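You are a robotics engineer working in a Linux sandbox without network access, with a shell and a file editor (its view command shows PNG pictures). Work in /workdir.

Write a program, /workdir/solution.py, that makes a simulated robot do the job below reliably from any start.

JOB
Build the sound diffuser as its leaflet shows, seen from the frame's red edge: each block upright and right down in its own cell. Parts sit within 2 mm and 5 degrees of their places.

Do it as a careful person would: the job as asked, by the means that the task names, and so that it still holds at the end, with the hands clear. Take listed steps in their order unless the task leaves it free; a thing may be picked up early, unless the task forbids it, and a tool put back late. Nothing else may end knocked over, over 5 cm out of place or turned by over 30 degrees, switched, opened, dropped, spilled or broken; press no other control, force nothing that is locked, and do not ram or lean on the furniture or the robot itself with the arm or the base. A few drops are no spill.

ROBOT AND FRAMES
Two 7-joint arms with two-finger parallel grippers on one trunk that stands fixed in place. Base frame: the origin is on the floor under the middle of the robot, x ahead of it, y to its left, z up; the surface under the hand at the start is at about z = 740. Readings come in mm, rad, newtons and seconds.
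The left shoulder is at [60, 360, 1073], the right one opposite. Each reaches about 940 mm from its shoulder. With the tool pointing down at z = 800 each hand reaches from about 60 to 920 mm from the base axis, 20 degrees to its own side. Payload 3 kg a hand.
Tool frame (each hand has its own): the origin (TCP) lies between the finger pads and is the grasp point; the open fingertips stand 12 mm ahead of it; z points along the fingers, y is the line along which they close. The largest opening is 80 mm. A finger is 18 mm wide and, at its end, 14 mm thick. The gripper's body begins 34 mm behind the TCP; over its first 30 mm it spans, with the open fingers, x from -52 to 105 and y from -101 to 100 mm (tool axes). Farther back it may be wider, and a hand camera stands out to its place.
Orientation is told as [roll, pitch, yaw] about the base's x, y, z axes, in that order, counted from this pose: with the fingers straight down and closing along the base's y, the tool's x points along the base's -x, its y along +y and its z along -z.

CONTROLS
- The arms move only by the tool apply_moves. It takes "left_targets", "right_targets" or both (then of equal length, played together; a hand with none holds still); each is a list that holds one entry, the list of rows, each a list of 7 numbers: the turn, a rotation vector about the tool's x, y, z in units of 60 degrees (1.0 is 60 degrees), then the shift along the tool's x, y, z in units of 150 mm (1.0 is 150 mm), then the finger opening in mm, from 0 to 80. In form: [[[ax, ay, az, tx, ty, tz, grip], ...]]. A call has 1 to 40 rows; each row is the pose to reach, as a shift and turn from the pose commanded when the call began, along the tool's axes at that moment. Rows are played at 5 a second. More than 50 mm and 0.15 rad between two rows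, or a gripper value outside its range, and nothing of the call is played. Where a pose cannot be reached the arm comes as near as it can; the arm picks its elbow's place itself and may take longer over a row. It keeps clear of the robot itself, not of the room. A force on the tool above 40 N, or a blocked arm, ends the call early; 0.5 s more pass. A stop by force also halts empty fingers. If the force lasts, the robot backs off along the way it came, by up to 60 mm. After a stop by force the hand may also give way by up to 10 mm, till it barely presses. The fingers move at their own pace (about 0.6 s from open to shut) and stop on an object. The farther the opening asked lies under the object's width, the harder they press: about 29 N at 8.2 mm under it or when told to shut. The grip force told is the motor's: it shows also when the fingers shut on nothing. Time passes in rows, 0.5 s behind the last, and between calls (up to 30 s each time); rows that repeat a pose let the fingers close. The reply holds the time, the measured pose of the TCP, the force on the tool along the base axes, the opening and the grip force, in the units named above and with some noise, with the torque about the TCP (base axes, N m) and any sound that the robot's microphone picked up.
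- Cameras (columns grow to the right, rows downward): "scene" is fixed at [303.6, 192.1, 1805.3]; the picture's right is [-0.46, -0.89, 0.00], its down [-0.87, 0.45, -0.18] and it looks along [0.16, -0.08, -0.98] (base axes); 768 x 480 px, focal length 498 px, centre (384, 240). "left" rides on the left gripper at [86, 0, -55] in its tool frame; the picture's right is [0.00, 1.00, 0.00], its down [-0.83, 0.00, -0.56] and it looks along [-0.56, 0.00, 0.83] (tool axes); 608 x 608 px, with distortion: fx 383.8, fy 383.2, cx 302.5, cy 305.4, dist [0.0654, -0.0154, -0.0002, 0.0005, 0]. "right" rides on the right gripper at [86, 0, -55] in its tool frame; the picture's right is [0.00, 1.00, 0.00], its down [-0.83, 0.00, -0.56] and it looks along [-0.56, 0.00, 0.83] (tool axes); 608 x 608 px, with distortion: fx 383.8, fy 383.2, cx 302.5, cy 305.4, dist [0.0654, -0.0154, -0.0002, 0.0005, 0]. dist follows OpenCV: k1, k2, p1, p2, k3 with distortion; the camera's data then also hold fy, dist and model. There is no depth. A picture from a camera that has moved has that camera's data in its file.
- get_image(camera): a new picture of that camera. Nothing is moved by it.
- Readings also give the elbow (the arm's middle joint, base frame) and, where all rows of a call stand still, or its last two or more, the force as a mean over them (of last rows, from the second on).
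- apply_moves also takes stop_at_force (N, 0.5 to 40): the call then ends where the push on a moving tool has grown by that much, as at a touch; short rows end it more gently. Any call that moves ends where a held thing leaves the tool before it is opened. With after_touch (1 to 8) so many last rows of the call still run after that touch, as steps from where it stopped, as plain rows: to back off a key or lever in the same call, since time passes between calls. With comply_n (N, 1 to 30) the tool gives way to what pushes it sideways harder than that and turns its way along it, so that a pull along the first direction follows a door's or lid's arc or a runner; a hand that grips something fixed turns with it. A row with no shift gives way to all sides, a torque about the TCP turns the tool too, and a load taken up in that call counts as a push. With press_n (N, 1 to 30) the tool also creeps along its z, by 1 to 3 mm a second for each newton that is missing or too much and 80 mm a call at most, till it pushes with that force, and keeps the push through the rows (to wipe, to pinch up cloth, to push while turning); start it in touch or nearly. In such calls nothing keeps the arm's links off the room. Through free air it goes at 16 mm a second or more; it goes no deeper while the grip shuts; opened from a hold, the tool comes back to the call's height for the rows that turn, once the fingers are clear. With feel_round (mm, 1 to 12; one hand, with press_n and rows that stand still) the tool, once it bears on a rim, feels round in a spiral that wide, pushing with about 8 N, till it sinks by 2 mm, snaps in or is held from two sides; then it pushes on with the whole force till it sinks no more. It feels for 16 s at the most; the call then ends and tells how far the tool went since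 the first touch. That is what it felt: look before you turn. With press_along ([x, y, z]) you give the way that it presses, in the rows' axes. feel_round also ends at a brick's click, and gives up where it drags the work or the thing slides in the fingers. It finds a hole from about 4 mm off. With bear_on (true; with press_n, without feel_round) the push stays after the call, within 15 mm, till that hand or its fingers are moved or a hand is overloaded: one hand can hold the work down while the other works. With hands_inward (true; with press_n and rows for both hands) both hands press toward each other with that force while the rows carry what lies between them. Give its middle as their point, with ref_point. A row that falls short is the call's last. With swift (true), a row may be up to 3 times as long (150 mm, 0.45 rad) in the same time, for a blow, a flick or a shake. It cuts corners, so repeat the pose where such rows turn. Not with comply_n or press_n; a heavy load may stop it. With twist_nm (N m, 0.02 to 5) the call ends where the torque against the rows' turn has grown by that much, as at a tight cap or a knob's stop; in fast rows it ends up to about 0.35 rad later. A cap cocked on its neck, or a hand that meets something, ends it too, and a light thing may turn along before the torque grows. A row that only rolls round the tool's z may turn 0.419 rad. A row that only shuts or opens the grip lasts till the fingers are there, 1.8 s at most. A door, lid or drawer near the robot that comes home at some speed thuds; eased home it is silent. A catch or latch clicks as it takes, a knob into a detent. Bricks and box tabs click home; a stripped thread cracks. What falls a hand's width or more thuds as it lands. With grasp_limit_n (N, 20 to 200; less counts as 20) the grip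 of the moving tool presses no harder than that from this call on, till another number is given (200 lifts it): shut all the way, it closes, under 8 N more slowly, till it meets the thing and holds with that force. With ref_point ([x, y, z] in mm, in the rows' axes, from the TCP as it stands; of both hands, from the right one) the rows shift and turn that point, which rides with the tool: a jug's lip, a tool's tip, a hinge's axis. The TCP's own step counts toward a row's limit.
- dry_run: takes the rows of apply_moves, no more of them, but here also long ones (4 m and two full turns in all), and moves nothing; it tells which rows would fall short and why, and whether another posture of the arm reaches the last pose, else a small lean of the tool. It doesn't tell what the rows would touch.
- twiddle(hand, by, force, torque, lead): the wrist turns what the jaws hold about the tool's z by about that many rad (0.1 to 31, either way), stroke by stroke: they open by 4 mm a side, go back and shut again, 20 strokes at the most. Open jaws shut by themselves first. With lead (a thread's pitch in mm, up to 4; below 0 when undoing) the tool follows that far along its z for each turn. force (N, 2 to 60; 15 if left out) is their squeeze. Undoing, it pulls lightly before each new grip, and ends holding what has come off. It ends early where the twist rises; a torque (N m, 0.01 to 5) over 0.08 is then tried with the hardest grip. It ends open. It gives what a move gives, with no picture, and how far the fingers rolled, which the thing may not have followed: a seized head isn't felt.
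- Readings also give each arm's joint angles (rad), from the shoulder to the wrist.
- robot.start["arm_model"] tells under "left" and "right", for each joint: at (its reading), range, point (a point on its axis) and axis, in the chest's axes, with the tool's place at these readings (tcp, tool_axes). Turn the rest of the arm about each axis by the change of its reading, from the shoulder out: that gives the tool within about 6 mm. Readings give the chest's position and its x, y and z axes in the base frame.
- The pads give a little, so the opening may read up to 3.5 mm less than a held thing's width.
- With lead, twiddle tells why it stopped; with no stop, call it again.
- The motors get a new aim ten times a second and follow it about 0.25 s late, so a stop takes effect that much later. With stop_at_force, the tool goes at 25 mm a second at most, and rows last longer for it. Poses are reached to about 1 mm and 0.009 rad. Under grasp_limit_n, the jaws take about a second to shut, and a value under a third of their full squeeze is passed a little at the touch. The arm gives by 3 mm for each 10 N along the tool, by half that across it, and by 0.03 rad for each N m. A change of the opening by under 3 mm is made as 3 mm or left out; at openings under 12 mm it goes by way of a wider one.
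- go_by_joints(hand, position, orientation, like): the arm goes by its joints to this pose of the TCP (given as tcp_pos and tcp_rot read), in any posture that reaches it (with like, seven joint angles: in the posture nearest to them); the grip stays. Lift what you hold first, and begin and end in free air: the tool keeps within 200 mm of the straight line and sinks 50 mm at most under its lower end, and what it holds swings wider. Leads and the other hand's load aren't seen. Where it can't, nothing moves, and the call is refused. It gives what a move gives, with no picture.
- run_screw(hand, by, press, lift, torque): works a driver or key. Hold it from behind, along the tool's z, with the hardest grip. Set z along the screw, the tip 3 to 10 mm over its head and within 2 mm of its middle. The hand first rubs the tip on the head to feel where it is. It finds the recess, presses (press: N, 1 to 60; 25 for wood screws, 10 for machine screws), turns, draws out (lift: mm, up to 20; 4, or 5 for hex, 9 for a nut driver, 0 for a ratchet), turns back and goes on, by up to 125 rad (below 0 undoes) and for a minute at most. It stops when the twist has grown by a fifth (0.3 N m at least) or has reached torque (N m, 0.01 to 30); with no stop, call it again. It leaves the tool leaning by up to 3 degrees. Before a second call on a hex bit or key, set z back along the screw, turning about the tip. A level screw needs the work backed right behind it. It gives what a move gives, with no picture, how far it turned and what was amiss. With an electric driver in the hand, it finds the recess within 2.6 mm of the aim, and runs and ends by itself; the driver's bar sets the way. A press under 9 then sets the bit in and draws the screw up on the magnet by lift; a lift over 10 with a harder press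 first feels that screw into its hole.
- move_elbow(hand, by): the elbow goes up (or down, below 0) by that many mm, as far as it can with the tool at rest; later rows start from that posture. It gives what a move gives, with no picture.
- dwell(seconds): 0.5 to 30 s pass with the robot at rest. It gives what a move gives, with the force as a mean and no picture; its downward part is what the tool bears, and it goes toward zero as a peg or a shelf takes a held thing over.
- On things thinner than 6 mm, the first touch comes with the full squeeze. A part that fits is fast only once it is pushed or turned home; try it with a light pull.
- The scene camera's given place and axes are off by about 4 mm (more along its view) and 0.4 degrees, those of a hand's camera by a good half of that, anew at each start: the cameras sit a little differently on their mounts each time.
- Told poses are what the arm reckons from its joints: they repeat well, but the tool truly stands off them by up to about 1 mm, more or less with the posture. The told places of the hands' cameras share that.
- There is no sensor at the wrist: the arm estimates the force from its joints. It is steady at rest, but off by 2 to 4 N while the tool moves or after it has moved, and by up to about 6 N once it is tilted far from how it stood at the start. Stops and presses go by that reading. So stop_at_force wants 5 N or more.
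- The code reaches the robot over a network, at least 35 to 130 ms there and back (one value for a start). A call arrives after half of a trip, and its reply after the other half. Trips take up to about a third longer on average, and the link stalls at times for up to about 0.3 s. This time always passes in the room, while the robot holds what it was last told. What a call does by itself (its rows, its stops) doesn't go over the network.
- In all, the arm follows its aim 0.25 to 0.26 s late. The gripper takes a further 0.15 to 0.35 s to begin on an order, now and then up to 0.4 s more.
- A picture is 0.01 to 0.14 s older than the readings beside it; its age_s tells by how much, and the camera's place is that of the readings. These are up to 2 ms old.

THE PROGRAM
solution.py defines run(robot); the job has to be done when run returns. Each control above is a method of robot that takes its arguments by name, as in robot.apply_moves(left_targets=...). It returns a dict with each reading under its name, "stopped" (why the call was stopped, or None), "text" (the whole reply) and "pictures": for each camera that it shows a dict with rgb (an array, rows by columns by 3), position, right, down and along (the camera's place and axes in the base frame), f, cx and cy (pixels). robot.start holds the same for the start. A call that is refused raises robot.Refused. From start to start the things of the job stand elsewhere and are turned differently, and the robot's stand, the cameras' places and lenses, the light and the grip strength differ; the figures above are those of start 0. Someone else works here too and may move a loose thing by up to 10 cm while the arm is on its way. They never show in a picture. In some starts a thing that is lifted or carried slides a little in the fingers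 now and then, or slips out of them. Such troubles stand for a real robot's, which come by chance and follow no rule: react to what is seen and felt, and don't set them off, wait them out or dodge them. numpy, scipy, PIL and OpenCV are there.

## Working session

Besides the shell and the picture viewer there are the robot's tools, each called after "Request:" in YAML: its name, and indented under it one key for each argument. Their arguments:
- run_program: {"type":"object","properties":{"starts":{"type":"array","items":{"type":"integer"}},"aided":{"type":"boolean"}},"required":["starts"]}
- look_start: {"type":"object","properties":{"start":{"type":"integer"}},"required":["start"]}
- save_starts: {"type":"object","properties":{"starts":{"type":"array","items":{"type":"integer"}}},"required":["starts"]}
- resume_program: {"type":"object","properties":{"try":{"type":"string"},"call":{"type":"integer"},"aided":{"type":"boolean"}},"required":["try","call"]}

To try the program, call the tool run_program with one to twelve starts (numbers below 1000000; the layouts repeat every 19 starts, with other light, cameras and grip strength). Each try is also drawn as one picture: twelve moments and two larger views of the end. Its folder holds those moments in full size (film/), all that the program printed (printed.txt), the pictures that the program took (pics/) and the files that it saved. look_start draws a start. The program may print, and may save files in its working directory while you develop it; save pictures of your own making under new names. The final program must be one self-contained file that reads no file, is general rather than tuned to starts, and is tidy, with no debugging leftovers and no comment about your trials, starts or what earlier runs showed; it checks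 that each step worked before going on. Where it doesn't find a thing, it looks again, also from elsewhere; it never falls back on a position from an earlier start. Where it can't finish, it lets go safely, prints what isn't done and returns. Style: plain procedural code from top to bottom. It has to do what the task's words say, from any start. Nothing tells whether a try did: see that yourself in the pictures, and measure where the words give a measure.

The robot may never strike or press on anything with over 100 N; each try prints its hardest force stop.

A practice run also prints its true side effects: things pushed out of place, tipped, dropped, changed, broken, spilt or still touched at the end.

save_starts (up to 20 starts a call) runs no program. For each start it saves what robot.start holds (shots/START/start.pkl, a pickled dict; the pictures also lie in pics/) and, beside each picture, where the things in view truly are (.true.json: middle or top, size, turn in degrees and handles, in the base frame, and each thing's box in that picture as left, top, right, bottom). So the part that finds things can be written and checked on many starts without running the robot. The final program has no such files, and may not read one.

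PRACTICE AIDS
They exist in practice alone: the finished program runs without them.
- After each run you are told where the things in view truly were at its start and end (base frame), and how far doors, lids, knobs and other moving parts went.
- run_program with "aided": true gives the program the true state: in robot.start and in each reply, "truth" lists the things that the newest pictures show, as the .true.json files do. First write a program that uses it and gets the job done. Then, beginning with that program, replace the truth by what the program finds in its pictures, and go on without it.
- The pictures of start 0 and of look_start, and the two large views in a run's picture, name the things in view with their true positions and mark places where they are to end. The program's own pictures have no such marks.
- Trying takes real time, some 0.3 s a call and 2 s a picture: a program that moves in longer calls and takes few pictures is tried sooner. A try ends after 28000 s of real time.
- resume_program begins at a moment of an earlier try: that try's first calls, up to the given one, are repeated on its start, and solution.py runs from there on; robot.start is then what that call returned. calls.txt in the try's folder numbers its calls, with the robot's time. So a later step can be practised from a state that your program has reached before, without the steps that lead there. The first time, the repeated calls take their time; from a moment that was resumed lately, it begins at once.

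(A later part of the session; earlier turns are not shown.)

```bash
cd /workdir && cat src/b_frame.py src/c_blocks.py src/d_leaflet.py
```

```text
# ---------------------------------------------------------------- the frame

def spot_frame(view):
    """The frame's rough pose from one picture, by matching its lattice seen from above; or None."""
    step = 1.5
    under = view["camera"][:2, 3]
    grid = plane_grid(under - [300, 480], under + [480, 480], TABLE_Z + MAT_THICKNESS + FRAME_HEIGHT, step)
    top = sample(view["log"][..., 0].copy(), project(view, grid))
    ridges = np.clip(top - cv2.GaussianBlur(top, (0, 0), 2.0), -0.15, 0.15)
    patch = plane_grid((-165, -165), (165.1, 165.1), 0.0, step)
    best = (0, None, None)
    for yaw in range(-90, 90, 2):
        local = np.abs(patch @ turn("z", yaw))[..., :2]
        from_divider = np.abs((local - [0.5 * PITCH * (ROWS % 2), 0.5 * PITCH * (COLUMNS % 2)] + PITCH / 2) % PITCH - PITCH / 2)
        wood = ((from_divider < DIVIDER / 2 + 0.3) | (local > FRAME_HALF - RIM)).any(-1) & (local < FRAME_HALF).all(-1)
        wood = cv2.GaussianBlur(wood.astype(np.float32), (0, 0), 0.7)
        template = wood - cv2.GaussianBlur(wood, (0, 0), 2.0)
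        match = cv2.filter2D(ridges, -1, template / np.abs(template).sum(), borderType=cv2.BORDER_CONSTANT)
        if match.max() > best[0]:
            best = (match.max(), grid[np.unravel_index(match.argmax(), match.shape)], yaw)
    strength, middle, yaw = best
    if strength < 0.03:
        return None
    frames = [pose(middle, turn("z", yaw + flip)) for flip in (0, 180)]
    strip = np.array([[RIM / 2 - FRAME_HALF[0], y, 0] for y in range(-40, 41, 4)])
    colours = [sample(view["log"], project(view, apply(frame, strip))) for frame in frames]
    redness = [np.median(colour[:, 0] - colour[:, 1]) for colour in colours]
    return frames[int(np.argmax(redness))] if max(redness) > 0.5 and max(redness) > min(redness) + 0.15 else None


def frame_edges():
    """Points on the edges of the frame's top, with the edges' directions and their darker sides."""
    edges = []
    for outward in np.array([[1.0, 0, 0], [-1, 0, 0], [0, 1, 0], [0, -1, 0]]):
        along = np.cross(UP, outward)
        half = np.r_[FRAME_HALF, 0]
        edges += [(outward * half + share * along * half, along, outward) for share in np.linspace(-0.95, 0.95, 24)]
        edges += [(cell_middle(cell) + (outward + share * along) * (PITCH - DIVIDER) / 2, along, -outward)
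                  for cell in CELLS for share in (-0.55, 0, 0.55)]
    return [np.array(column) for column in zip(*edges)]


def match_frame(view, frame, boxes, reach):
    """The frame's edges that the view shows: own points, pixels, normals; and how many were looked for."""
    own, along, outward = frame_edges()
    points, rotation = apply(frame, own), frame[:3, :3]
    pixels, normals, strength = find_edges(view, points, along @ rotation.T, reach, outward @ rotation.T)
    in_sight = ~hidden(view, points, boxes)
    keep = in_sight & (strength > 0.08)
    return own[keep], pixels[keep], normals[keep], in_sight.sum()


def fit_frame(view, frame, boxes):
    """The frame's pose as this view has it, and the share of edges that fit."""
    return fit_edges([view], frame, lambda view, placed, reach: match_frame(view, placed, boxes, reach),
                     [1, 1, 0.3, 0.001, 0.001, 0.003], (5, 3, 2))


def calibrate(views, frame, mount):
    """Fits the frame's pose and the camera's mount to several views. Also gives the share of edges that fit."""
    spread = np.r_[[50, 50, 3, 0.002, 0.002, 1], [3] * 3, [0.007] * 3, ([0.3] * 3 + [0.001] * 3) * len(views)]
    x = np.zeros(len(spread))

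    def camera(x, k):
        return views[k]["tool"] @ nudge(x[12 + 6 * k:18 + 6 * k]) @ mount @ nudge(x[6:12])

    def residuals(x):
        placed = frame @ nudge(x[:6])
        return np.concatenate([((project(views[k], apply(placed, own), camera(x, k)) - pixels) * normals).sum(1)
                               for k, (own, pixels, normals, _) in enumerate(matches)] + [x / spread])

    for reach in (10, 7, 4, 2.5, 2):
        matches = [match_frame({**view, "camera": camera(x, k)}, frame @ nudge(x[:6]), [], reach) for k, view in enumerate(views)]
        count = sum(len(match[0]) for match in matches)
        x = solve(residuals, x, count, max(0.4, reach / 5))
    share = (np.abs(residuals(x)[:count]) < 1).sum() / max(sum(match[3] for match in matches), 1)
    return frame @ nudge(x[:6]), mount @ nudge(x[6:12]), share


def colour_cast(views, frame):
    """The camera's colour cast as log gains, taken from the bare wood of the frame's rim."""
    rim = np.array([[x, y * (FRAME_HALF[1] - RIM / 2), 0] for x in range(-60, 61, 4) for y in (-1, 1)]
                   + [[FRAME_HALF[0] - RIM / 2, y, 0] for y in range(-120, 121, 4)])
    points = apply(frame, rim)
    wood = np.concatenate([sample(view["log"], project(view, points))[~hidden(view, points, [])] for view in views])
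    wood = wood[wood[:, 1] >= np.median(wood[:, 1])]
    return np.median(wood - wood[:, 1:2], 0) - [0.24, 0, -0.48]


# ---------------------------------------------------------------- finding blocks

def half_size(colour):
    return np.array([SIDE, SIDE, HEIGHT[colour]]) / 2


def box_of(block):
    return block["pose"], half_size(block["colour"])


def lean(matrix):
    """The angle between a block's long axis and the vertical."""
    return np.degrees(np.arccos(min(abs(matrix[2, 2]), 1.0)))


def colour_shares(log_rgb):
    """How much each pixel looks like each block colour, from 0 to 1, in the order of HEIGHT."""
    def ramp(value, zero, one):
        return np.clip((value - zero) / (one - zero), 0, 1)

    red, blue = log_rgb[..., 0] - log_rgb[..., 1], log_rgb[..., 2] - log_rgb[..., 1]
    ruddy, warm, light = red + blue / 2, red - blue, log_rgb.max(-1)
    reddish = ramp(ruddy, 0.07, 0.14) * ramp(ruddy, 0.55, 0.42)
    return np.stack([ramp(ruddy, -0.18, -0.1) * ramp(ruddy, 0.16, 0.1) * ramp(warm, 0.75, 0.6) * ramp(blue, -0.03, -0.1) * ramp(light, 3.5, 3.9),
                     reddish * ramp(warm, 0.9, 1.1),
                     ramp(blue - red, -0.2, -0.07) * ramp(blue, -0.2, -0.1) * ramp(red, -0.55, -0.4),
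                     reddish * ramp(warm, 1.25, 1.1) * ramp(warm, 0.4, 0.5) * ramp(light, 5.45, 5.25)], -1).astype(np.float32)


def colour_map(view):
    if "colours" not in view:
        view["colours"] = colour_shares(cv2.GaussianBlur(view["log"], (0, 0), 1.0))
    return view["colours"]


def box_edges(box, half, eye, spacing=5.0):
    """Points on those rounded edges of a box that face the eye, in the box's own frame.

    Gives the points, their directions, and which of them lie on the outline.
    """
    eye = apply(np.linalg.inv(box), eye)
    points, along, outline = [], [], []
    for axis, first, second in itertools.product(range(3), (-1, 1), (-1, 1)):
        direction, normal_a, normal_b = np.roll(np.eye(3), -axis, 0) * [[1], [first], [second]]
        faces = int(eye @ normal_a > half @ abs(normal_a)) + int(eye @ normal_b > half @ abs(normal_b))
        if faces:
            core = (normal_a + normal_b) * (half - BEVEL)
            bulge = unit(normal_a + normal_b if faces == 2 else np.cross(direction, eye - core))
            steps = np.linspace(4 - half[axis], half[axis] - 4, int(2 * half[axis] / spacing))
            points += list(core + BEVEL * bulge * np.sign(bulge @ core) + steps[:, None] * direction)
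            along += [direction] * len(steps)
            outline += [faces == 1] * len(steps)
    return np.array(points).reshape(-1, 3), np.array(along).reshape(-1, 3), np.array(outline, bool)


def match_box(view, box, half, others, reach):
    """The box's edges that the view shows: own points, pixels, weighted normals; and how many were looked for."""
    own, along, outline = box_edges(box, half, view["camera"][:3, 3])
    in_sight = ~hidden(view, apply(box, own), others)
    own, along, outline = own[in_sight], along[in_sight], outline[in_sight]
    pixels, normals, strength = find_edges(view, apply(box, own), along @ box[:3, :3].T, reach)
    keep = strength > 0.05
    weights = np.where(outline, 1.0, 0.5) * np.minimum(strength / 0.15, 1)
    return own[keep], pixels[keep], (normals * weights[:, None])[keep], len(own)


def fit_box(views, box, half, others, spread, reaches=(6, 4, 2.5, 2)):
    """The box's pose as the views have it, and the share of edges that fit. The other boxes may hide it in part."""
    views = [view for view in views if not hidden(view, apply(box, body_points(half, 0)), others).all()]
    return fit_edges(views, box, lambda view, placed, reach: match_box(view, placed, half, others, reach), spread, reaches)


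def body_points(half, inset):
    """Points along a box's edges and on its faces, drawn in by inset."""
    steps = [np.linspace(-1, 1, count) for count in (3, 3, max(3, int(half[2] / 9)))]
    grid = np.array(list(itertools.product(*steps)))
    return grid[np.abs(grid).max(1) > 0.99] * (half - inset)


def colour_share(views, block, others):
    """The share of the block's visible body that shows its colour, or None if too little of it is in sight."""
    points = apply(block["pose"], body_points(half_size(block["colour"]), 4))
    channel = list(HEIGHT).index(block["colour"])
    seen = np.concatenate([sample(colour_map(view), project(view, points))[~hidden(view, points, others), channel] for view in views])
    return seen.mean() if len(seen) >= 10 else None


def colour_hull(views, low, high, known):
    """For each colour and each 4 mm cube of the space, how well the views agree that a new block fills it."""
    grid = np.stack([plane_grid(low, high, z, 4.0) for z in np.arange(low[2], high[2], 4.0)], 2).astype(np.float32)
    total, count = np.zeros(grid.shape[:3] + (4,), np.float32), np.zeros(grid.shape[:3] + (4,), np.float32)
    for view in views:
        shares = colour_map(view)
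        clear = np.ones(shares.shape[:2], np.float32)
        for box, half in [(box, half + 3) for box, half in finger_boxes(view["tool"], view["opening"])] + known:
            corners = apply(box, body_points(half, -1))
            if ((corners - view["camera"][:3, 3]) @ view["camera"][:3, 2]).min() > 10:
                cv2.fillConvexPoly(clear, cv2.convexHull(project(view, corners).astype(np.int32)), 0)
        bare = 1 - np.minimum(shares.sum(-1, keepdims=True), 1)
        pixels = project(view, grid, view["camera"].astype(np.float32))
        total += sample((shares - 1.5 * bare) * clear[..., None], pixels)
        count += sample((0.3 + 0.7 * np.maximum(shares, bare)) * clear[..., None], pixels)
    return total / np.maximum(count, 2.0)


def hull_guesses(hull, low, colour, rotations, heights, count):
    """The poses in which a block of this colour fills the hull best, best first."""
    field = np.pad(hull[..., list(HEIGHT).index(colour)], 20, constant_values=-0.3)
    cubes = np.argwhere(field > 0.3)
    if heights is None:
        cubes = cubes[np.argsort(-cv2.blur(field, (7, 7))[tuple(cubes.T)])[:2500]]
    else:
        cubes = cubes[np.isin(cubes[:, 2], np.round((np.array(heights) - low[2]) / 4) + 20)]
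    if not len(cubes):
        return []
    strides = np.array(field.strides) // field.itemsize
    inner, outer = body_points(half_size(colour), 3), body_points(half_size(colour), -7)
    starts, flat, filled = cubes @ strides, field.ravel(), np.maximum(field, 0).ravel()
    scores = np.array([flat[starts[:, None] + np.round(inner @ rotation.T / 4).astype(int) @ strides].mean(1)
                       - 0.5 * filled[starts[:, None] + np.round(outer @ rotation.T / 4).astype(int) @ strides].mean(1)
                       for rotation in rotations])
    guesses = []
    while len(guesses) < count and scores.max() > 0.1:
        k, n = np.unravel_index(scores.argmax(), scores.shape)
        guesses.append((scores[k, n], pose(low + (cubes[n] - 20) * 4.0, rotations[k])))
        scores[:, np.linalg.norm(cubes - cubes[n], axis=1) < 5] = 0
    return guesses


# ---------------------------------------------------------------- the leaflet

def plan_in_outline(view, corners):
    """Reads the plan inside four corners, the first two at the ends of the red edge. Gives it, or None."""
    own = FRAME_HALF * [[-1, 1], [-1, -1], [1, -1], [1, 1]]
    flat = cv2.undistortPoints(((corners - view["centre"]) / view["focal"])[:, None], np.eye(3), view["distortion"])[:, 0]
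    homography = cv2.getPerspectiveTransform(np.float32(own), np.float32(flat))

    def colours(points):
        rays = np.c_[points[:, :2], np.ones(len(points))] @ homography.T
        return sample(view["log"], project(view, 100 * rays / rays[:, 2:], np.eye(4)))

    strip = colours(np.array([[RIM / 2 - FRAME_HALF[0], y] for y in range(-35, 36, 5)]))
    patch = plane_grid((-11, -11), (12, 12), 0.0, 5.5).reshape(-1, 3)
    shares = np.array([colour_shares(colours(cell_middle(cell) + patch)).mean(0) for cell in CELLS])
    ranked = np.sort(shares, 1)
    if np.median(strip[:, 0] - strip[:, 1]) < 0.45 or (ranked[:, -1] - ranked[:, -2]).min() < 0.3:
        return None
    plan = {cell: list(HEIGHT)[k] for cell, k in zip(CELLS, shares.argmax(1))}
    rays = unit(np.c_[flat, np.ones(4)] @ view["camera"][:3, :3].T)
    return (plan, view["camera"][:3, 3], rays) if set(plan.values()) == set(HEIGHT) else None


def plan_in_view(view):
    """Finds the leaflet's plan as a coloured or dark quadrangle on paper. Gives its colours, the eye and the corners' rays."""
    smooth = cv2.GaussianBlur(view["log"], (0, 0), 0.7)
    warm = smooth[..., 0] - smooth[..., 2]
    dark = cv2.morphologyEx(smooth[..., 2], cv2.MORPH_BLACKHAT, np.ones((121, 121), np.uint8))
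    for ink, opening in itertools.product((warm > 0.55, warm > 0.45, warm > 0.65, dark > 0.35, dark > 0.5, dark > 0.7), (1, 3)):
        ink = cv2.morphologyEx(np.uint8(ink), cv2.MORPH_OPEN, np.ones((opening, opening), np.uint8))
        for contour in cv2.findContours(ink, cv2.RETR_LIST, cv2.CHAIN_APPROX_SIMPLE)[0]:
            if cv2.contourArea(contour) < 2500:
                continue
            hull = cv2.convexHull(contour, clockwise=True)
            corners = cv2.approxPolyDP(hull, 0.02 * cv2.arcLength(hull, True), True).reshape(-1, 2).astype(np.float32)
            if len(corners) == 4 and cv2.contourArea(contour) > 0.9 * cv2.contourArea(hull):
                for first in range(4):
                    reading = plan_in_outline(view, np.roll(corners, first, 0))
                    if reading:
                        return reading
    return None


def leaflet_box(first, second):
    """A wide slab behind the leaflet's face, from the plan's corners in two views."""
    corners = []
    for ray_a, ray_b in zip(first[2], second[2]):
        lengths = np.linalg.lstsq(np.c_[ray_a, -ray_b], second[1] - first[1], rcond=None)[0]
        corners.append(first[1] + lengths[0] * ray_a)
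    across = unit((corners[0] + corners[3] - corners[1] - corners[2]) * [1, 1, 0])
    normal = unit(np.cross(corners[2] + corners[3] - corners[0] - corners[1], across))
    face = pose(np.mean(corners, 0), np.c_[np.cross(across, normal), across, normal])
    return face @ pose([100, 0, -40]), np.array([180.0, 450.0, 46.0])
```

```bash
cd /workdir && cat src/e_scene.py src/f_plan.py
```

```text
# ---------------------------------------------------------------- getting to know the table

def calibrate_hand(job, hand, frame):
    """Looks at the frame from close by and calibrates the hand's camera on it. Gives the frame's pose, or None."""
    side = HANDS[hand]
    views = [look_at(job, hand, apply(frame, [0, side * y, 0]), away, pitch, -side * yaw)
             for y, away, pitch, yaw in ((20, 250, 20, 0), (40, 230, 5, 50), (20, 250, 8, -25), (30, 240, -8, 10))]
    frame, mount, share = calibrate(views, frame, job["mount"][hand])
    log(job, "calibrated", hand, frame[:3, 3], Rotation.from_matrix(frame[:3, :3]).as_rotvec(degrees=True), share)  #DBG
    if share < 0.6:
        return None
    job["mount"][hand] = mount
    job["cast"][hand] = job["cast"][hand] + colour_cast([{**view, "camera": view["tool"] @ mount} for view in views], frame)
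    return frame


def find_frame(job):
    """Looks for the frame from one place after another and measures it with each hand. Tells whether that worked."""
    for hand, x, y in (("right", 560, -110), ("left", 560, 110), ("right", 680, -200), ("right", 450, -150),
                       ("right", 560, -350), ("left", 600, 330), ("right", 600, -30)):
        rough = spot_frame(look_at(job, hand, np.array([x, y, TABLE_Z + 30]), 380, 12, 0))
        frames = [None] if rough is None else [calibrate_hand(job, each, rough) for each in HANDS]
        if all(frame is not None for frame in frames):
            job["frame"] = pose((frames[0][:3, 3] + frames[1][:3, 3]) / 2, turn("z", heading(frames[0][:3, 0] + frames[1][:3, 0])))
            for each, frame in zip(HANDS, frames):
                job["correction"][each] = job["frame"] @ np.linalg.inv(frame)
                job["aim"][each] = job["correction"][each] @ job["aim"][each]
            return True
    return False


def read_leaflet(job):
    """Reads the plan till two views from different places agree. Notes the plan and where the leaflet stands."""
    readings = []
    for pitch, y in itertools.product((0, 10, -8), (-110, -30, -190, 50, 130, 220)):
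        hand = "left" if apply(job["frame"], [0, y, 0])[1] > 30 else "right"
        reading = plan_in_view(look_at(job, hand, apply(job["frame"], [130, y, 10]), 290, pitch, 0))
        log(job, "leaflet", hand, y, pitch, reading and "".join(reading[0][cell][:2] for cell in CELLS))  #DBG
        if reading is None:
            continue
        for earlier in readings:
            if earlier[0] == reading[0] and np.linalg.norm(earlier[1] - reading[1]) > 55:
                job["plan"] = reading[0]
                job["fixtures"].append(leaflet_box(earlier, reading))
                return True
        readings.append(reading)
    return False


def measure_mat(job, views):
    """The mat's front edge and its two sides in the frame's axes: how far its colour runs on from the frame."""
    grid = plane_grid((-400, -500), (-FRAME_HALF[0] - 10, 501), -FRAME_HEIGHT, 4.0)
    points = apply(job["frame"], grid)
    logs = np.array([np.where(hidden(view, points, [])[..., None], np.nan, sample(view["log"], project(view, points))) for view in views])
    hues = logs - logs.mean(-1, keepdims=True)
    middle = grid.shape[1] // 2
    mat_hue = np.nanmedian(hues[:, -12:, middle - 25:middle + 25].reshape(-1, 3), 0)
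    is_mat = (np.linalg.norm(hues - mat_hue, axis=-1) < 0.15).any(0)
    depth = np.cumprod(is_mat[::-1, middle - 30:middle + 30].mean(1) > 0.4).sum()
    across = is_mat[-max(depth, 1):].mean(0) > 0.3
    right, left = np.cumprod(across[middle::-1]).sum(), np.cumprod(across[middle:]).sum()
    return grid[-1, 0, 0] + 2 - 4 * depth, 2.0 - 4 * right, 4 * left - 2.0


def note_fixtures(job, views):
    """Notes the table, the mat and the frame as boxes, and keeps the hands off what lies beside the mat."""
    frame = job["frame"]
    front, right, left = job["mat"] = measure_mat(job, views)
    table, mat = -FRAME_HEIGHT - MAT_THICKNESS, -FRAME_HEIGHT
    job["ground"] = [box_between(frame, (-900, -900, table - 100), (900, 900, table)),
                     box_between(frame, (front, right, table), (FRAME_HALF[0] + 30, left, mat)),
                     box_between(frame, (*-FRAME_HALF, mat), (*FRAME_HALF, 0))]
    job["fixtures"] += [box_between(frame, (front - 10, edge + side * 30, table), (300, side * 900, table + 50))
                        for edge, side in ((right, -1), (left, 1))]
    log(job, "mat", job["mat"])  #DBG


def cell_pose(frame, cell, colour):
    return frame @ pose(cell_middle(cell) + (HEIGHT[colour] / 2 - CELL_DEPTH) * UP)


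def cell_of(job, block):
    """The cell in which the block stands upright and right down, or None."""
    for cell in CELLS:
        if distance(block["pose"], cell_pose(job["frame"], cell, block["colour"])) < 4 and lean(block["pose"]) < 4:
            return cell
    return None


def is_built_in(job, block):
    return job["plan"].get(cell_of(job, block)) == block["colour"]


def open_cells(job):
    built = [cell_of(job, block) for block in job["blocks"] if is_built_in(job, block)]
    return [cell for cell in CELLS if cell not in built]


def other_boxes(job, block):
    return [box_of(other) for other in job["blocks"] if other is not block]


def hiding_boxes(job, block):
    """What may hide a part of the block: the other blocks and the frame."""
    return other_boxes(job, block) + job["ground"][2:]


def missing(job, colour):
    return list(job["plan"].values()).count(colour) - sum(block["colour"] == colour for block in job["blocks"])


def forget(job, block):
    job["blocks"] = [other for other in job["blocks"] if other is not block]


def settled(job, matrix, colour):
    """The pose with a face flat on the table, the mat or the frame, or None if the block doesn't rest that way."""
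    axis = np.abs(matrix[2, :3]).argmax()
    up = matrix[:3, axis] * np.sign(matrix[2, axis])
    levels = job["frame"][2, 3] - np.array([0, CELL_DEPTH, FRAME_HEIGHT, FRAME_HEIGHT + MAT_THICKNESS])
    offsets = levels + half_size(colour)[axis] - matrix[2, 3]
    offset = offsets[np.abs(offsets).argmin()]
    if up[2] < np.cos(np.radians(4)) or abs(offset) > 3:
        return None
    return pose(matrix[:3, 3] + offset * UP, Rotation.from_rotvec(np.cross(up, UP)).as_matrix() @ matrix[:3, :3])


def refit(job, block, views, reaches=(6, 4, 2.5, 2)):
    """The block as the views have it, with its "share" of fitting edges; that is 0 if its colour isn't there.

    A block that rests flat is kept flat. One that is nearly a cube is tried with each of its axes as the short one.
    """
    colour, others = block["colour"], hiding_boxes(job, block)
    in_doubt = abs(HEIGHT[colour] - SIDE) < 5 and not block.get("set in")
    swaps = [np.eye(3), turn("x", 90), turn("y", 90)] if in_doubt else [np.eye(3)]
    fits = []
    for k, swap in enumerate(swaps):
        guess = (fits[0][1] if fits else block["pose"]) @ pose(rotation=swap)
        flat = settled(job, guess, colour)
        if flat is None:
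            matrix, share = fit_box(views, guess, half_size(colour), others, [4, 4, 4, 0.15, 0.15, 0.15], reaches)
        else:
            vertical = np.abs(flat[2, :3]) > 0.7
            spread = np.r_[np.where(vertical, 0.05, 5), np.where(vertical, 0.2, 0.001)]
            matrix, share = fit_box(views, flat, half_size(colour), others, spread, reaches)
        fits.append((share - 0.04 * (k > 0), matrix))
    share, matrix = max(fits, key=lambda fit: fit[0])
    seen = {"colour": colour, "pose": matrix}
    seen["fits"] = [round(float(fit[0]), 2) for fit in fits]  #DBG
    return {**seen, "share": share if (colour_share(views, seen, others) or 0) > 0.6 else 0.0}


def is_possible(job, block):
    """Whether the block rests on something without being inside it. A leaning one may dip into the frame's cells."""
    *floors, frame = job["ground"]
    to_solids, to_frame = clearance([box_of(block)], floors + other_boxes(job, block)), clearance([box_of(block)], [frame])
    may_dip = cell_of(job, block) is not None or settled(job, block["pose"], block["colour"]) is None
    return to_solids > -3 and to_frame > -3 - CELL_DEPTH * may_dip and min(to_solids, to_frame) < 4


def new_blocks(job, views, hull, low, colour, any_stance):
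    """Fitted guesses for blocks of this colour: upright ones, and with any_stance also lying and tilted ones."""
    level, count = job["frame"][2, 3], missing(job, colour) + 3
    floors = level - np.array([FRAME_HEIGHT, FRAME_HEIGHT + MAT_THICKNESS, 0, CELL_DEPTH][:4 if any_stance else 2])
    guesses = hull_guesses(hull, low, colour, [turn("z", yaw) for yaw in np.arange(0, 90, 7.5)], floors + HEIGHT[colour] / 2, count)
    if any_stance:
        lying = [turn("yz", [90, yaw]) for yaw in np.arange(0, 180, 7.5)]
        tilted = [turn("zyz", [spin, tilt, yaw]) for tilt in range(15, 91, 15) for spin in range(0, 90, 15)
                  for yaw in np.arange(0, 360, 15 / np.sin(np.radians(tilt)))]
        guesses += hull_guesses(hull, low, colour, lying, floors[:3] + SIDE / 2, count)
        guesses += hull_guesses(hull, low, colour, tilted, None, count + 2)
    found = []
    for _, guess in guesses:
        spread = [5, 5, 5, 0.2, 0.2, 0.2] if any_stance else [5, 5, 3, 0.01, 0.01, 0.2]
        matrix = fit_box(views, guess, half_size(colour), hiding_boxes(job, None), spread, (8, 6, 4, 2.5))[0]
        found.append(refit(job, {"colour": colour, "pose": matrix}, views, (3, 2)))
    return found


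def update_blocks(job, views):
    """Drops the blocks that are no longer where they were, and adds those that the views show anew."""
    for block in list(job["blocks"]):
        if is_built_in(job, block):
            share = colour_share(views, block, hiding_boxes(job, block))
            if share is not None and share < 0.4:
                forget(job, block)
            continue
        block.update(refit(job, block, views))
        if block["share"] < 0.55:
            forget(job, block)
    low, high = job["frame"][:3, 3] + [-300, -420, -30], job["frame"][:3, 3] + [150, 420, 150]
    for any_stance, least_share in ((False, 0.7), (False, 0.65), (True, 0.57)):
        colours = [colour for colour in HEIGHT if missing(job, colour) > 0]
        if not colours:
            break
        hull = colour_hull(views, low, high, other_boxes(job, None))
        found = [block for colour in colours for block in new_blocks(job, views, hull, low, colour, any_stance)]
        for block in sorted(found, key=lambda block: -block["share"]):
            if block["share"] >= least_share and missing(job, block["colour"]) > 0 and is_possible(job, block):
                job["blocks"].append(block)
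                log(job, "  found", show(block), any_stance)  #DBG


def survey(job):
    """Looks over the table from both sides, and again from other places while a block is missing."""
    views = []
    for outlooks in (((-120, 90, 400, 18, 0), (-150, 220, 400, 23, 0), (-20, 290, 400, 12, 0)),
                     ((-200, 60, 300, 25, 30), (-180, 280, 300, 5, -30), (20, 200, 300, 25, 20), (10, 40, 280, 25, 0)),
                     ((-110, 170, 280, 25, -20), (-240, 320, 330, 20, 20), (60, 320, 330, 25, -20), (70, 90, 330, 10, 30))):
        for hand in sorted(HANDS, key=lambda hand: hand != job["hand"]):
            side, job["hand"] = HANDS[hand], hand
            views += [look_at(job, hand, apply(job["frame"], [x, side * y, -FRAME_HEIGHT]), away, pitch, -side * yaw)
                      for x, y, away, pitch, yaw in outlooks]
        if not job["ground"]:
            note_fixtures(job, views)
        keep_state(job, "survey", len(views))  #DBG
        update_blocks(job, views)
        log(job, "survey", len(views), {colour: missing(job, colour) for colour in HEIGHT})  #DBG
        if not any(missing(job, colour) for colour in HEIGHT):
            break


# ---------------------------------------------------------------- choosing what to move, and how

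def grasps_for(colour):
    """Poses of the tool in a block's own axes, and what speaks against each."""
    top = HEIGHT[colour] / 2
    holds = ([(tilt, depth, 0) for tilt in (0, -8, 8, -15, 15, -30, 30) for depth in (11, 7, 2)]
             + [(tilt, depth, np.sign(tilt) * 6) for tilt in (-45, 45, -60, 60) for depth in (14, 8)]
             + [(-90, top, 0), (90, top, 0)])
    grasps = [(pose(rotation=turn("xz", [end, side])) @ pose([offset, 0, top - depth], turn("y", tilt) @ TOOL_DOWN),
               max(11 - depth, 0) ** 2 / 10) for tilt, depth, offset in holds for end in (0, 180) for side in range(0, 360, 90)]
    return [np.array(column) for column in zip(*grasps)]


def strain(job, hand, tools):
    """How awkward each pose of the tool is for the arm; infinite where it is out of the question."""
    side = HANDS[hand]
    stretches = np.array([stretch(job, hand, pose(height * UP) @ tools) for height in (0, 70, 140)])
    longest, shortest = stretches.max(0), stretches.min(0)
    yaw, tilt = yaw_of(tools), np.degrees(np.arccos(np.clip(-tools[..., 2, 2], -1, 1)))
    twist = side * (heading(tools[..., :3, 3] - job["shoulder"][hand]) - yaw)
    cost = np.abs(yaw) / 50 + tilt / 6 + np.maximum(longest - 640, 0) / 10 + np.maximum(230 - shortest, 0) / 5
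    for failed in job["failed"]:
        cost = cost + 15 * (distance(tools, failed) < 12) * (np.abs(tools - failed)[..., :3, :3].max((-1, -2)) < 0.15)
    possible = ((tilt < 65) & (np.abs(tools[..., 2, 1]) < 0.6) & (twist > -105) & (twist < 150) & (np.abs(yaw) < 150)
                & (longest < FULL_STRETCH) & (shortest > 205) & (side * tools[..., 1, 3] > -280))
    return np.where(possible, cost, np.inf)


def has_room(job, block, place, grasp, margin=2.0):
    """Whether the hand gets down to the block at that place and up again, and the block past the other blocks."""
    tool, box, others = place @ grasp, (place, half_size(block["colour"])), other_boxes(job, block)
    lifts = [pose(height * way_up(tool)) for height in (0, 15, 35, 70, 120)]
    fixtures = [fixture for fixture in job["fixtures"] if clearance([box], [fixture]) > -15]
    fingers = [part for lift in lifts for part in finger_boxes(lift @ tool, AJAR)]
    body = [part for lift in lifts for part in body_boxes(lift @ tool)]
    return (clearance(fingers + body, others + [box] + job["ground"]) > margin and clearance(body, fixtures) > margin
            and clearance([(lift @ place, box[1]) for lift in lifts], others) > -1.5)


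def is_in_reach(job, hand, block, grasp, goal):
    """Asks the robot whether the arm can follow the whole way from where it is, by the block, to the goal."""
    make_room_for(job, hand)
    start, take, leave = job["aim"][hand], block["pose"] @ grasp, goal @ grasp
    way = route(job, start, take, []) + [take] + route(job, take, leave, []) + [leave]
    reply = job["robot"].dry_run(**{hand + "_targets": [[row_for(np.linalg.inv(start) @ tool, AJAR) for tool in way]]})
    if "short" in reply["text"]: log(job, "dry run", hand, take[:3, 3], leave[:3, 3], reply["text"][:200])  #DBG
    return "fall short" not in reply["text"]


def transfers_for(job, wishes):
    """The ways to bring a block to one of its goals, easiest first, from wishes of (block, goals, their costs)."""
    options = []
    for (block, goals, goal_costs), hand in itertools.product(wishes, HANDS):
        grasps, grasp_costs = grasps_for(block["colour"])
        taking = grasp_costs + strain(job, hand, block["pose"] @ grasps) + (hand != job["hand"])
        for k in np.flatnonzero(np.isfinite(taking)):
            costs = taking[k] + goal_costs + strain(job, hand, goals @ grasps[k])
            options += [(costs[n], hand, block, k, grasps[k], goals[n]) for n in np.argsort(costs)[:25] if np.isfinite(costs[n])]
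    can_take = {}
    for _, hand, block, k, grasp, goal in sorted(options, key=lambda option: option[0]):
        if (id(block), k) not in can_take:
            can_take[id(block), k] = has_room(job, block, block["pose"], grasp)
        if can_take[id(block), k] and has_room(job, block, goal, grasp):
            yield hand, block, grasp, goal


def best_transfer(job, wishes):
    """The easiest transfer that the arm can follow, as (hand, block, grasp, goal); or None."""
    return next((transfer for transfer in itertools.islice(transfers_for(job, wishes), 60) if is_in_reach(job, *transfer)), None)


def into_cells(job, colour):
    """Wishes for the loose blocks of a colour. Blocks and cells pair up from right to left, which suits the arms."""
    blocks = sorted((block for block in job["blocks"] if block["colour"] == colour and not is_built_in(job, block)),
                    key=lambda block: block["pose"][1, 3])
    seats = sorted((cell_pose(job["frame"], cell, colour) for cell in open_cells(job) if job["plan"][cell] == colour),
                   key=lambda seat: seat[1, 3])
    turns = [pose(rotation=turn("xz", [end, side])) for end in (0, 180) for side in range(0, 360, 90)]
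    goals, ranks = np.array([seat @ each for seat in seats for each in turns]), np.repeat(range(len(seats)), len(turns))
    return [(block, goals, 4.0 * np.abs(ranks - rank)) for rank, block in enumerate(blocks)]


def onto_mat(job, block):
    """The wish to have a block on a roomy spot of the mat that both hands reach, upright if that can be."""
    front, right, left = job["mat"]
    spots = apply(job["frame"], plane_grid((front + 40, right + 60), (-FRAME_HALF[0] - 50, left - 60), -FRAME_HEIGHT, 25.0).reshape(-1, 3))
    tools = np.array([pose(spot + 100 * UP, TOOL_DOWN) for spot in spots])
    room = np.min([np.linalg.norm((spots - box[:3, 3])[:, :2], axis=1) for box, _ in other_boxes(job, block)], 0)
    reach = np.max([stretch(job, hand, tools) for hand in HANDS], 0)
    costs = (np.maximum(150 - room, 0) + np.maximum(reach - 560, 0)) / 8
    half = half_size(block["colour"])
    stances = job["frame"][:3, :3] @ Rotation.create_group("O").as_matrix()
    goals = [(pose(spots[k] + (np.abs(stance[2]) @ half) * UP, stance), costs[k] + (abs(stance[2, 2]) < 0.5) * (40 + 5 * abs(stance[0, 2])))
             for k in np.argsort(costs)[:15] for stance in stances]
    return (block, *(np.array(column) for column in zip(*goals)))


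def clears_the_way(job, colour, transfer):
    """Whether a block of this colour could go into its cell after this transfer."""
    _, moved, _, goal = transfer
    after = {**job, "blocks": [{**block, "pose": goal} if block is moved else block for block in job["blocks"]]}
    return next(transfers_for(after, into_cells(after, colour)), None) is not None


def next_transfer(job, colour):
    """A block of this colour into its cell; failing that, it or a block in its way onto a free spot of the mat."""
    wishes = into_cells(job, colour)
    transfer = best_transfer(job, wishes)
    if transfer or not wishes:
        return transfer
    wanted = np.concatenate([np.array([block["pose"] for block, _, _ in wishes]), wishes[0][1]])

    def nearness(block):
        return np.linalg.norm((wanted[:, :3, 3] - block["pose"][:3, 3])[:, :2], axis=1).min()

    candidates = []
    for block in sorted(job["blocks"], key=nearness):
        transfer = nearness(block) < 160 and not is_built_in(job, block) and best_transfer(job, [onto_mat(job, block)])
        if transfer and clears_the_way(job, colour, transfer):
            return transfer
        if transfer and not block.get("set aside"):
            candidates.append(transfer)
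    # No single move is enough: first what has fallen, then the nearest block of another colour.
    return min(candidates, key=lambda each: (lean(each[1]["pose"]) < 4, each[1]["colour"] == colour), default=None)
```

```bash
cd /workdir && cat src/g_act.py src/h_run.py dev/debug.py dev/common.py dev/build.sh dev/ed.py dev/t11.py
```

```text
# ---------------------------------------------------------------- taking and setting down

def is_holding(job, hand):
    return abs(job["reading"][hand + "_grip_width"] - SIDE) < 4


def feel_to(job, hand, goals, step=20.0):
    """Moves slowly and stops at a touch. Tells whether the tool arrived without one."""
    return move(job, hand, goals, step, stop_at_force=TOUCH)


def let_go(job, hand):
    """Opens the fingers and rises clear of everything."""
    set_grip(job, hand, AJAR)
    job["held"] = None
    move(job, hand, [raised(job["aim"][hand], [], free_level(job))])


def look_again(job, hand, block):
    """Measures a loose block anew from where the hand is. Tells whether it is still there."""
    view = take_view(job, hand)
    seen = refit(job, block, [view], (10, 6, 4, 2.5, 2))
    log(job, "  look", show(seen), seen["pose"][:3, 3] - block["pose"][:3, 3])  #DBG
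    if seen["share"] < 0.5:
        keep_state(job, "look", block)  #DBG
        forget(job, block)
        return False
    block.update(seen)
    return True


def take(job, hand, block, grasp):
    """Goes down to the block and grips it, looking before each step. Tells whether the fingers hold it."""
    planned = block["pose"]
    job["grip"][hand] = AJAR
    if not travel(job, hand, planned @ grasp, []):
        job["failed"].append(planned @ grasp)
        return False
    for attempt in range(4):
        if not look_again(job, hand, block) or distance(block["pose"], planned) > 8 or angle_between(block["pose"], planned) > 12:
            return False
        tool = block["pose"] @ grasp
        if attempt and distance(tool, job["aim"][hand]) < 1.5 and angle_between(tool, job["aim"][hand]) < 2:
            set_grip(job, hand, SHUT)
            log(job, "  grip", job["reading"][hand + "_grip_width"], job["reading"][hand + "_grip_force"])  #DBG
            if is_holding(job, hand):
                return True
            break
        if not feel_to(job, hand, [tool]):
            job["failed"].append(tool)
            break
    forget(job, block)
    return False


def measure_hold(job, hand, block, hold):
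    """The block's pose in the tool's axes, and the view that shows it.

    The block is taken to have slid or swung in the fingers only where that fits the picture clearly better.
    """
    view, half, others = take_view(job, hand), half_size(block["colour"]), hiding_boxes(job, block)
    across, lengthwise = np.abs(hold[1, :3]) > 0.7, np.arange(3) == np.abs(hold[2, :3]).argmax()
    matrix, share = fit_box([view], view["tool"] @ hold, half, others, np.r_[np.where(lengthwise, 0.05, 1), np.where(across, 0.01, 0.005)])
    first = share  #DBG
    for swing, sink in itertools.product((0, -6, 6, -14, 14, -25, 25, -40, 40, -55, 55), (0, 5, 10, 15)):
        guess = shifted(view["tool"] @ pose(rotation=turn("y", swing)) @ hold, -sink * UP)
        other, other_share = fit_box([view], guess, half, others, np.r_[np.where(across, 0.5, 5), np.where(across, 0.1, 0.01)], (10, 6, 4, 2.5, 2))
        if other_share - 0.12 > max(share, 0.3):
            matrix, share = other, other_share - 0.12
        if share > 0.65:
            break
    seen = np.linalg.inv(view["tool"]) @ matrix
    log(job, "  hold", first, "SLID" if share != first else "", other_share, swing, sink, seen[:3, 3] - hold[:3, 3], Rotation.from_matrix(seen[:3, :3] @ hold[:3, :3].T).as_rotvec(degrees=True))  #DBG
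    return seen, view


def line_up(job, hand, block, hold, goal):
    """Brings the block's foot to where it is in the goal pose, making up for what the arm lags behind.

    Each correction ends going down, as the way into the cell does, so that the lag stays the same.
    """
    foot = [0, 0, -np.sign(goal[2, 2]) * HEIGHT[block["colour"]] / 2]
    aim = goal @ np.linalg.inv(hold)
    for _ in range(4):
        if not feel_to(job, hand, [shifted(aim, 5 * UP), aim], 3.0):
            break
        error = (apply(goal, foot) - apply(tool_pose(job, hand) @ hold, foot)) * [1, 1, 0]
        log(job, "    line up", error)  #DBG
        if np.abs(error).max() < 0.45:
            break
        aim = shifted(aim, 0.8 * error)


def lower(job, hand, hold, goal):
    """Lowers the held block till it bears. Tells whether it is then as far down as the goal."""
    for _ in range(2):
        feel_to(job, hand, [shifted(job["aim"][hand], (goal[2, 3] - 5 - (job["aim"][hand] @ hold)[2, 3]) * UP)], 2.5)
        above = (tool_pose(job, hand) @ hold)[2, 3] - goal[2, 3]
        log(job, "  down", (tool_pose(job, hand) @ hold)[:3, 3] - goal[:3, 3], job["reading"][hand + "_ft_force"])  #DBG
        if not 2 < above < CELL_DEPTH - 3:
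            break
    return above <= 2 and is_holding(job, hand)


def set_down(job, hand, block, hold, goal):
    """Carries the held block to the goal and lowers it till it rests there. Tells whether it does, and the hold.

    A block that lands on the cell's rim is lifted and tried again a little to the side.
    """
    half = half_size(block["colour"])
    in_cell = cell_of(job, {**block, "pose": goal}) is not None
    if not travel(job, hand, goal @ np.linalg.inv(hold), [(hold, half)]) or not is_holding(job, hand):
        return False, hold
    hold, view = measure_hold(job, hand, block, hold)
    if not has_room(job, block, goal, np.linalg.inv(hold), -2.0) or not travel(job, hand, goal @ np.linalg.inv(hold), [(hold, half)]):
        return False, hold
    rim, target = CELL_DEPTH * in_cell, goal
    for offset in SEARCH_OFFSETS if in_cell else SEARCH_OFFSETS[:2]:
        feel_to(job, hand, [shifted(target, (rim + 7) * UP) @ np.linalg.inv(hold)])
        if not is_holding(job, hand):
            break
        hold, view = measure_hold(job, hand, block, hold)
        if in_cell:
            frame, share = fit_frame(view, job["frame"], other_boxes(job, block) + [(view["tool"] @ hold, half)])
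            target = frame @ np.linalg.inv(job["frame"]) @ goal if share > 0.3 else goal
            log(job, "  frame", round(share, 2), target[:3, 3] - goal[:3, 3], offset)  #DBG
            line_up(job, hand, block, hold, shifted(target, [*offset, rim + 2]))
        if lower(job, hand, hold, target):
            return True, hold
        move(job, hand, [shifted(job["aim"][hand], 7 * UP)])
    return False, hold


def transfer_block(job, hand, block, grasp, goal):
    """Moves one block to its goal and checks that it stands there. One that can't be set down there goes back."""
    job["hand"] = hand
    if take(job, hand, block, grasp):
        job["held"], origin = block, block["pose"]
        done, hold = set_down(job, hand, block, np.linalg.inv(grasp), goal)
        if not done and is_holding(job, hand):
            job["failed"].append(goal @ grasp)
            goal = origin
            done, hold = set_down(job, hand, block, hold, goal)
        if not done and is_holding(job, hand):
            feel_to(job, hand, [shifted(job["aim"][hand], -200 * UP)])
        let_go(job, hand)
        block["pose"] = goal
        block["set in"] = is_built_in(job, block)
        if not done:
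            forget(job, block)
        elif look_again(job, hand, block):
            block["set aside"] = lean(block["pose"]) < 4
    else:
        let_go(job, hand)


# ---------------------------------------------------------------- the job

def build(job):
    """Does the leaflet's steps in their order. Gives the reason why it couldn't go on, or None."""
    if not find_frame(job):
        return "the frame wasn't found"
    if not read_leaflet(job):
        return "the leaflet's plan couldn't be read"
    survey(job)
    just_surveyed = True
    for _ in range(4 * len(CELLS)):
        wanted = {job["plan"][cell] for cell in open_cells(job)}
        colour = next((colour for colour in HEIGHT if colour in wanted), None)
        transfer = colour and next_transfer(job, colour)
        known = len(job["blocks"])
        if transfer:
            log(job, "TRANSFER", transfer[0], show(transfer[1]), "grasp", transfer[2][:3, 3], "yaw", round(yaw_of(transfer[1]["pose"] @ transfer[2])), "tilt", round(lean(transfer[2])), "to", cell_of(job, {**transfer[1], "pose": transfer[3]}) or (transfer[3][:3, 3], round(lean(transfer[3]))), round(yaw_of(transfer[3] @ transfer[2])))  #DBG
            transfer_block(job, *transfer)
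        elif just_surveyed:
            return colour and f"no {colour} block was found that a hand can take and set in"
        just_surveyed = not transfer or len(job["blocks"]) < known
        if just_surveyed:
            survey(job)
    return "too many moves failed"


def run(robot):
    job = {"robot": robot, "reading": robot.start, "hand": "left", "held": None, "plan": {},
           "blocks": [], "ground": [], "fixtures": [], "failed": []}
    job["shoulder"] = {hand: np.add(robot.start["chest position"], robot.start["arm_model"][hand]["point"][0]) for hand in HANDS}
    job["correction"] = {hand: np.eye(4) for hand in HANDS}
    job["aim"] = {hand: tool_pose(job, hand) for hand in HANDS}
    job["grip"] = {hand: OPEN for hand in HANDS}
    job["mount"] = {hand: np.linalg.inv(job["aim"][hand]) @ camera_pose(robot.start["pictures"][hand]) for hand in HANDS}
    job["cast"] = {hand: np.zeros(3) for hand in HANDS}
    trouble = build(job)
    for hand in HANDS:
        park(job, hand)
    if trouble:
        print(f"Not finished: {trouble}. Cells still to fill, as (row from the red edge, column from the right):", open_cells(job))
    else:
        print("The diffuser is built.")


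import pickle, time
np.set_printoptions(precision=1, suppress=True, linewidth=200)
def log(job, *words):
    with open("log.txt", "a") as f:
        print(f'{job["reading"]["time"]:6.1f} p{job.get("count",0):<3}', *[round(float(w), 2) if isinstance(w, float) else w for w in words], file=f)
def show(b):
    return f'{b["colour"]} {b["pose"][:3,3]} yaw {heading(b["pose"][:3,int(abs(b["pose"][2,0])>.7)])%90:.0f} lean {lean(b["pose"]):.0f} sh {b.get("share",0):.2f} {b.get("fits") if len(b.get("fits",[]))>1 else ""}'
def keep_picture(job, hand, picture):
    job["count"] = job.get("count", 0) + 1
    small = {k: v for k, v in picture.items() if k != "rgb"}
    with open("views.pkl", "ab") as f:
        pickle.dump((job["count"], hand, small, tool_pose(job, hand), job["mount"][hand], job["reading"][hand + "_grip_width"], job["cast"][hand],
                     {k: v for k, v in job.items() if k not in ("robot", "reading")}), f)
def keep_state(job, tag, *more):
    with open("states.pkl", "ab") as f:
        pickle.dump((tag, job.get("count", 0), {k: v for k, v in job.items() if k not in ("robot", "reading")}, more), f)
import sys,pickle,time,glob,json,os
import numpy as np
src=''.join(open(f).read() for f in sorted(glob.glob('/workdir/src/*.py')))+open('/workdir/dev/debug.py').read()
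exec(compile(src,'all','exec'))
np.set_printoptions(precision=2,suppress=True,linewidth=170)
def log(job,*w): print(*w)
def keep_state(*a): pass
def truth(start):
    T={}
    for t in json.load(open(f'/workdir/shots/{start%19}/pics/000_scene.true.json'))['things']:
        T[tuple(t['centre'])]=t
    return [(t['name'].split()[0],pose(t['centre'],turn('z',t['yaw'])),t['tilt']) for t in T.values()]
def old(start,tags=('survey',)):
    D=pickle.load(open(glob.glob(f'/workdir/runs/00[56]_start{start}/pics.pkl')[0],'rb'))
    cast={h:colour_cast([make_view(p,tool,D[h][1],80,[0,0,0]) for tag,hh,p,tool,_ in D['pics'] if tag=='cal' and hh==h],D[h][0]) for h in HANDS}
    return D,[make_view(p,D['right'][0]@np.linalg.inv(D[h][0])@tool,D[h][1],80,cast[h]) for tag,h,p,tool,_ in D['pics'] if tag in tags]
def records(path):
    out=[]
    with open(path,'rb') as f:
        while True:
            try: out.append(pickle.load(f))
            except EOFError: return out
class Run:
    def __init__(s,name):
        s.dir=glob.glob(f'/workdir/runs/{name}')[0]; s.rec={r[0]:r for r in records(s.dir+'/views.pkl')}
        s.files=[f for f in sorted(glob.glob(s.dir+'/pics/*.png'),key=lambda f:int(os.path.basename(f).split('_')[0])) if not os.path.basename(f).startswith('000')]
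        s.states=records(s.dir+'/states.pkl') if os.path.exists(s.dir+'/states.pkl') else []
    def view(s,n):
        _,h,p,tool,mount,w,cast,_=s.rec[n]
        return make_view({**p,'rgb':cv2.imread(s.files[n-1])[:,:,::-1]},tool,mount,w,cast)
    def job(s,n): return s.rec[n][7]
def draw(v,blocks,gamma=.7):
    im=(255*(np.clip(v['rgb'],0,255)/255)**gamma).astype(np.uint8)[:,:,::-1].copy()
    for b in blocks:
        o,_,_=box_edges(*box_of(b),v['camera'][:3,3],2)
        for u in project(v,apply(b['pose'],o)): cv2.circle(im,tuple(np.round(u).astype(int).tolist()),0,(0,255,255),-1)
    return im
#!/bin/bash
cd /workdir
if [ "$1" = final ]; then cat src/*.py | grep -v '#DBG$' > solution.py; else cat src/*.py dev/debug.py $1 > solution.py; fi
python3 -c "import ast;ast.parse(open('/workdir/solution.py').read())" && wc -l solution.py
def sub(f,a,b):
    f='/workdir/src/'+f; s=open(f).read(); assert s.count(a)>=1,(f,a); open(f,'w').write(s.replace(a,b))
def func(f,name,new):
    import re
    f='/workdir/src/'+f; s=open(f).read(); a=s.index('def '+name+'(')
    m=re.search(r'\n\n\n(?=\S)',s[a:]); b=a+m.start()+1 if m else len(s)
    t=s[:a]+new.strip('\n')+'\n'+s[b:] if new.strip() else s[:a]+s[b+2:]
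    open(f,'w').write(t)
from common import *
class R:
    def dry_run(s,**k): return {'text':'every row is in reach'}
import common
common.make_room_for=lambda *a:None
for st in map(int,sys.argv[1:]):
    D,V=old(st); T=truth(st)
    job=dict(robot=R(),frame=D['right'][0],blocks=[],ground=[],fixtures=[],failed=[],held=None,hand='left',plan=dict(zip(CELLS,[{'bl':'blue','or':'orange','wh':'white','br':'brown'}[w] for w in 'bl or wh bl or br or br bl wh br or wh bl or br wh bl'.split()])),
      shoulder={h:np.array([60,s*360,1073.]) for h,s in HANDS.items()},aim={h:pose([330,s*450,1090],TOOL_DOWN) for h,s in HANDS.items()})
    t=time.time(); note_fixtures(job,V); common.log=lambda *a:None; update_blocks(job,V); common.log=lambda j,*w:print(*w)
    print('==',st,time.time()-t,{c:missing(job,c) for c in HEIGHT})
    for b in job['blocks']:
        e=min(distance(b['pose'],p) for c,p,_ in T if c==b['colour'])
        if b['colour']=='white' or e>1.5 or b['share']<.7: print('  ',show(b),round(e,1))
    t=time.time()
    for n in range(30):
        wanted={job['plan'][c] for c in open_cells(job)}
        if not wanted: break
        colour=next(c for c in HEIGHT if c in wanted); tr=next_transfer(job,colour)
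        if tr is None: print('STUCK',colour); break
        h,b,g,goal=tr; cell=cell_of(job,{**b,'pose':goal})
        print(f"{h[0]}:{colour[:2]}/{b['colour'][:2]} d{HEIGHT[b['colour']]/2-abs(g[2,3]):.0f} t{lean(g):.0f} y{yaw_of(b['pose']@g):.0f}>{yaw_of(goal@g):.0f} {cell or (goal[:3,3].round(),lean(goal).round())}",end=' | ')
        b['pose']=goal; b['set aside']=lean(goal)<4; job['hand']=h
    print(time.time()-t)
```

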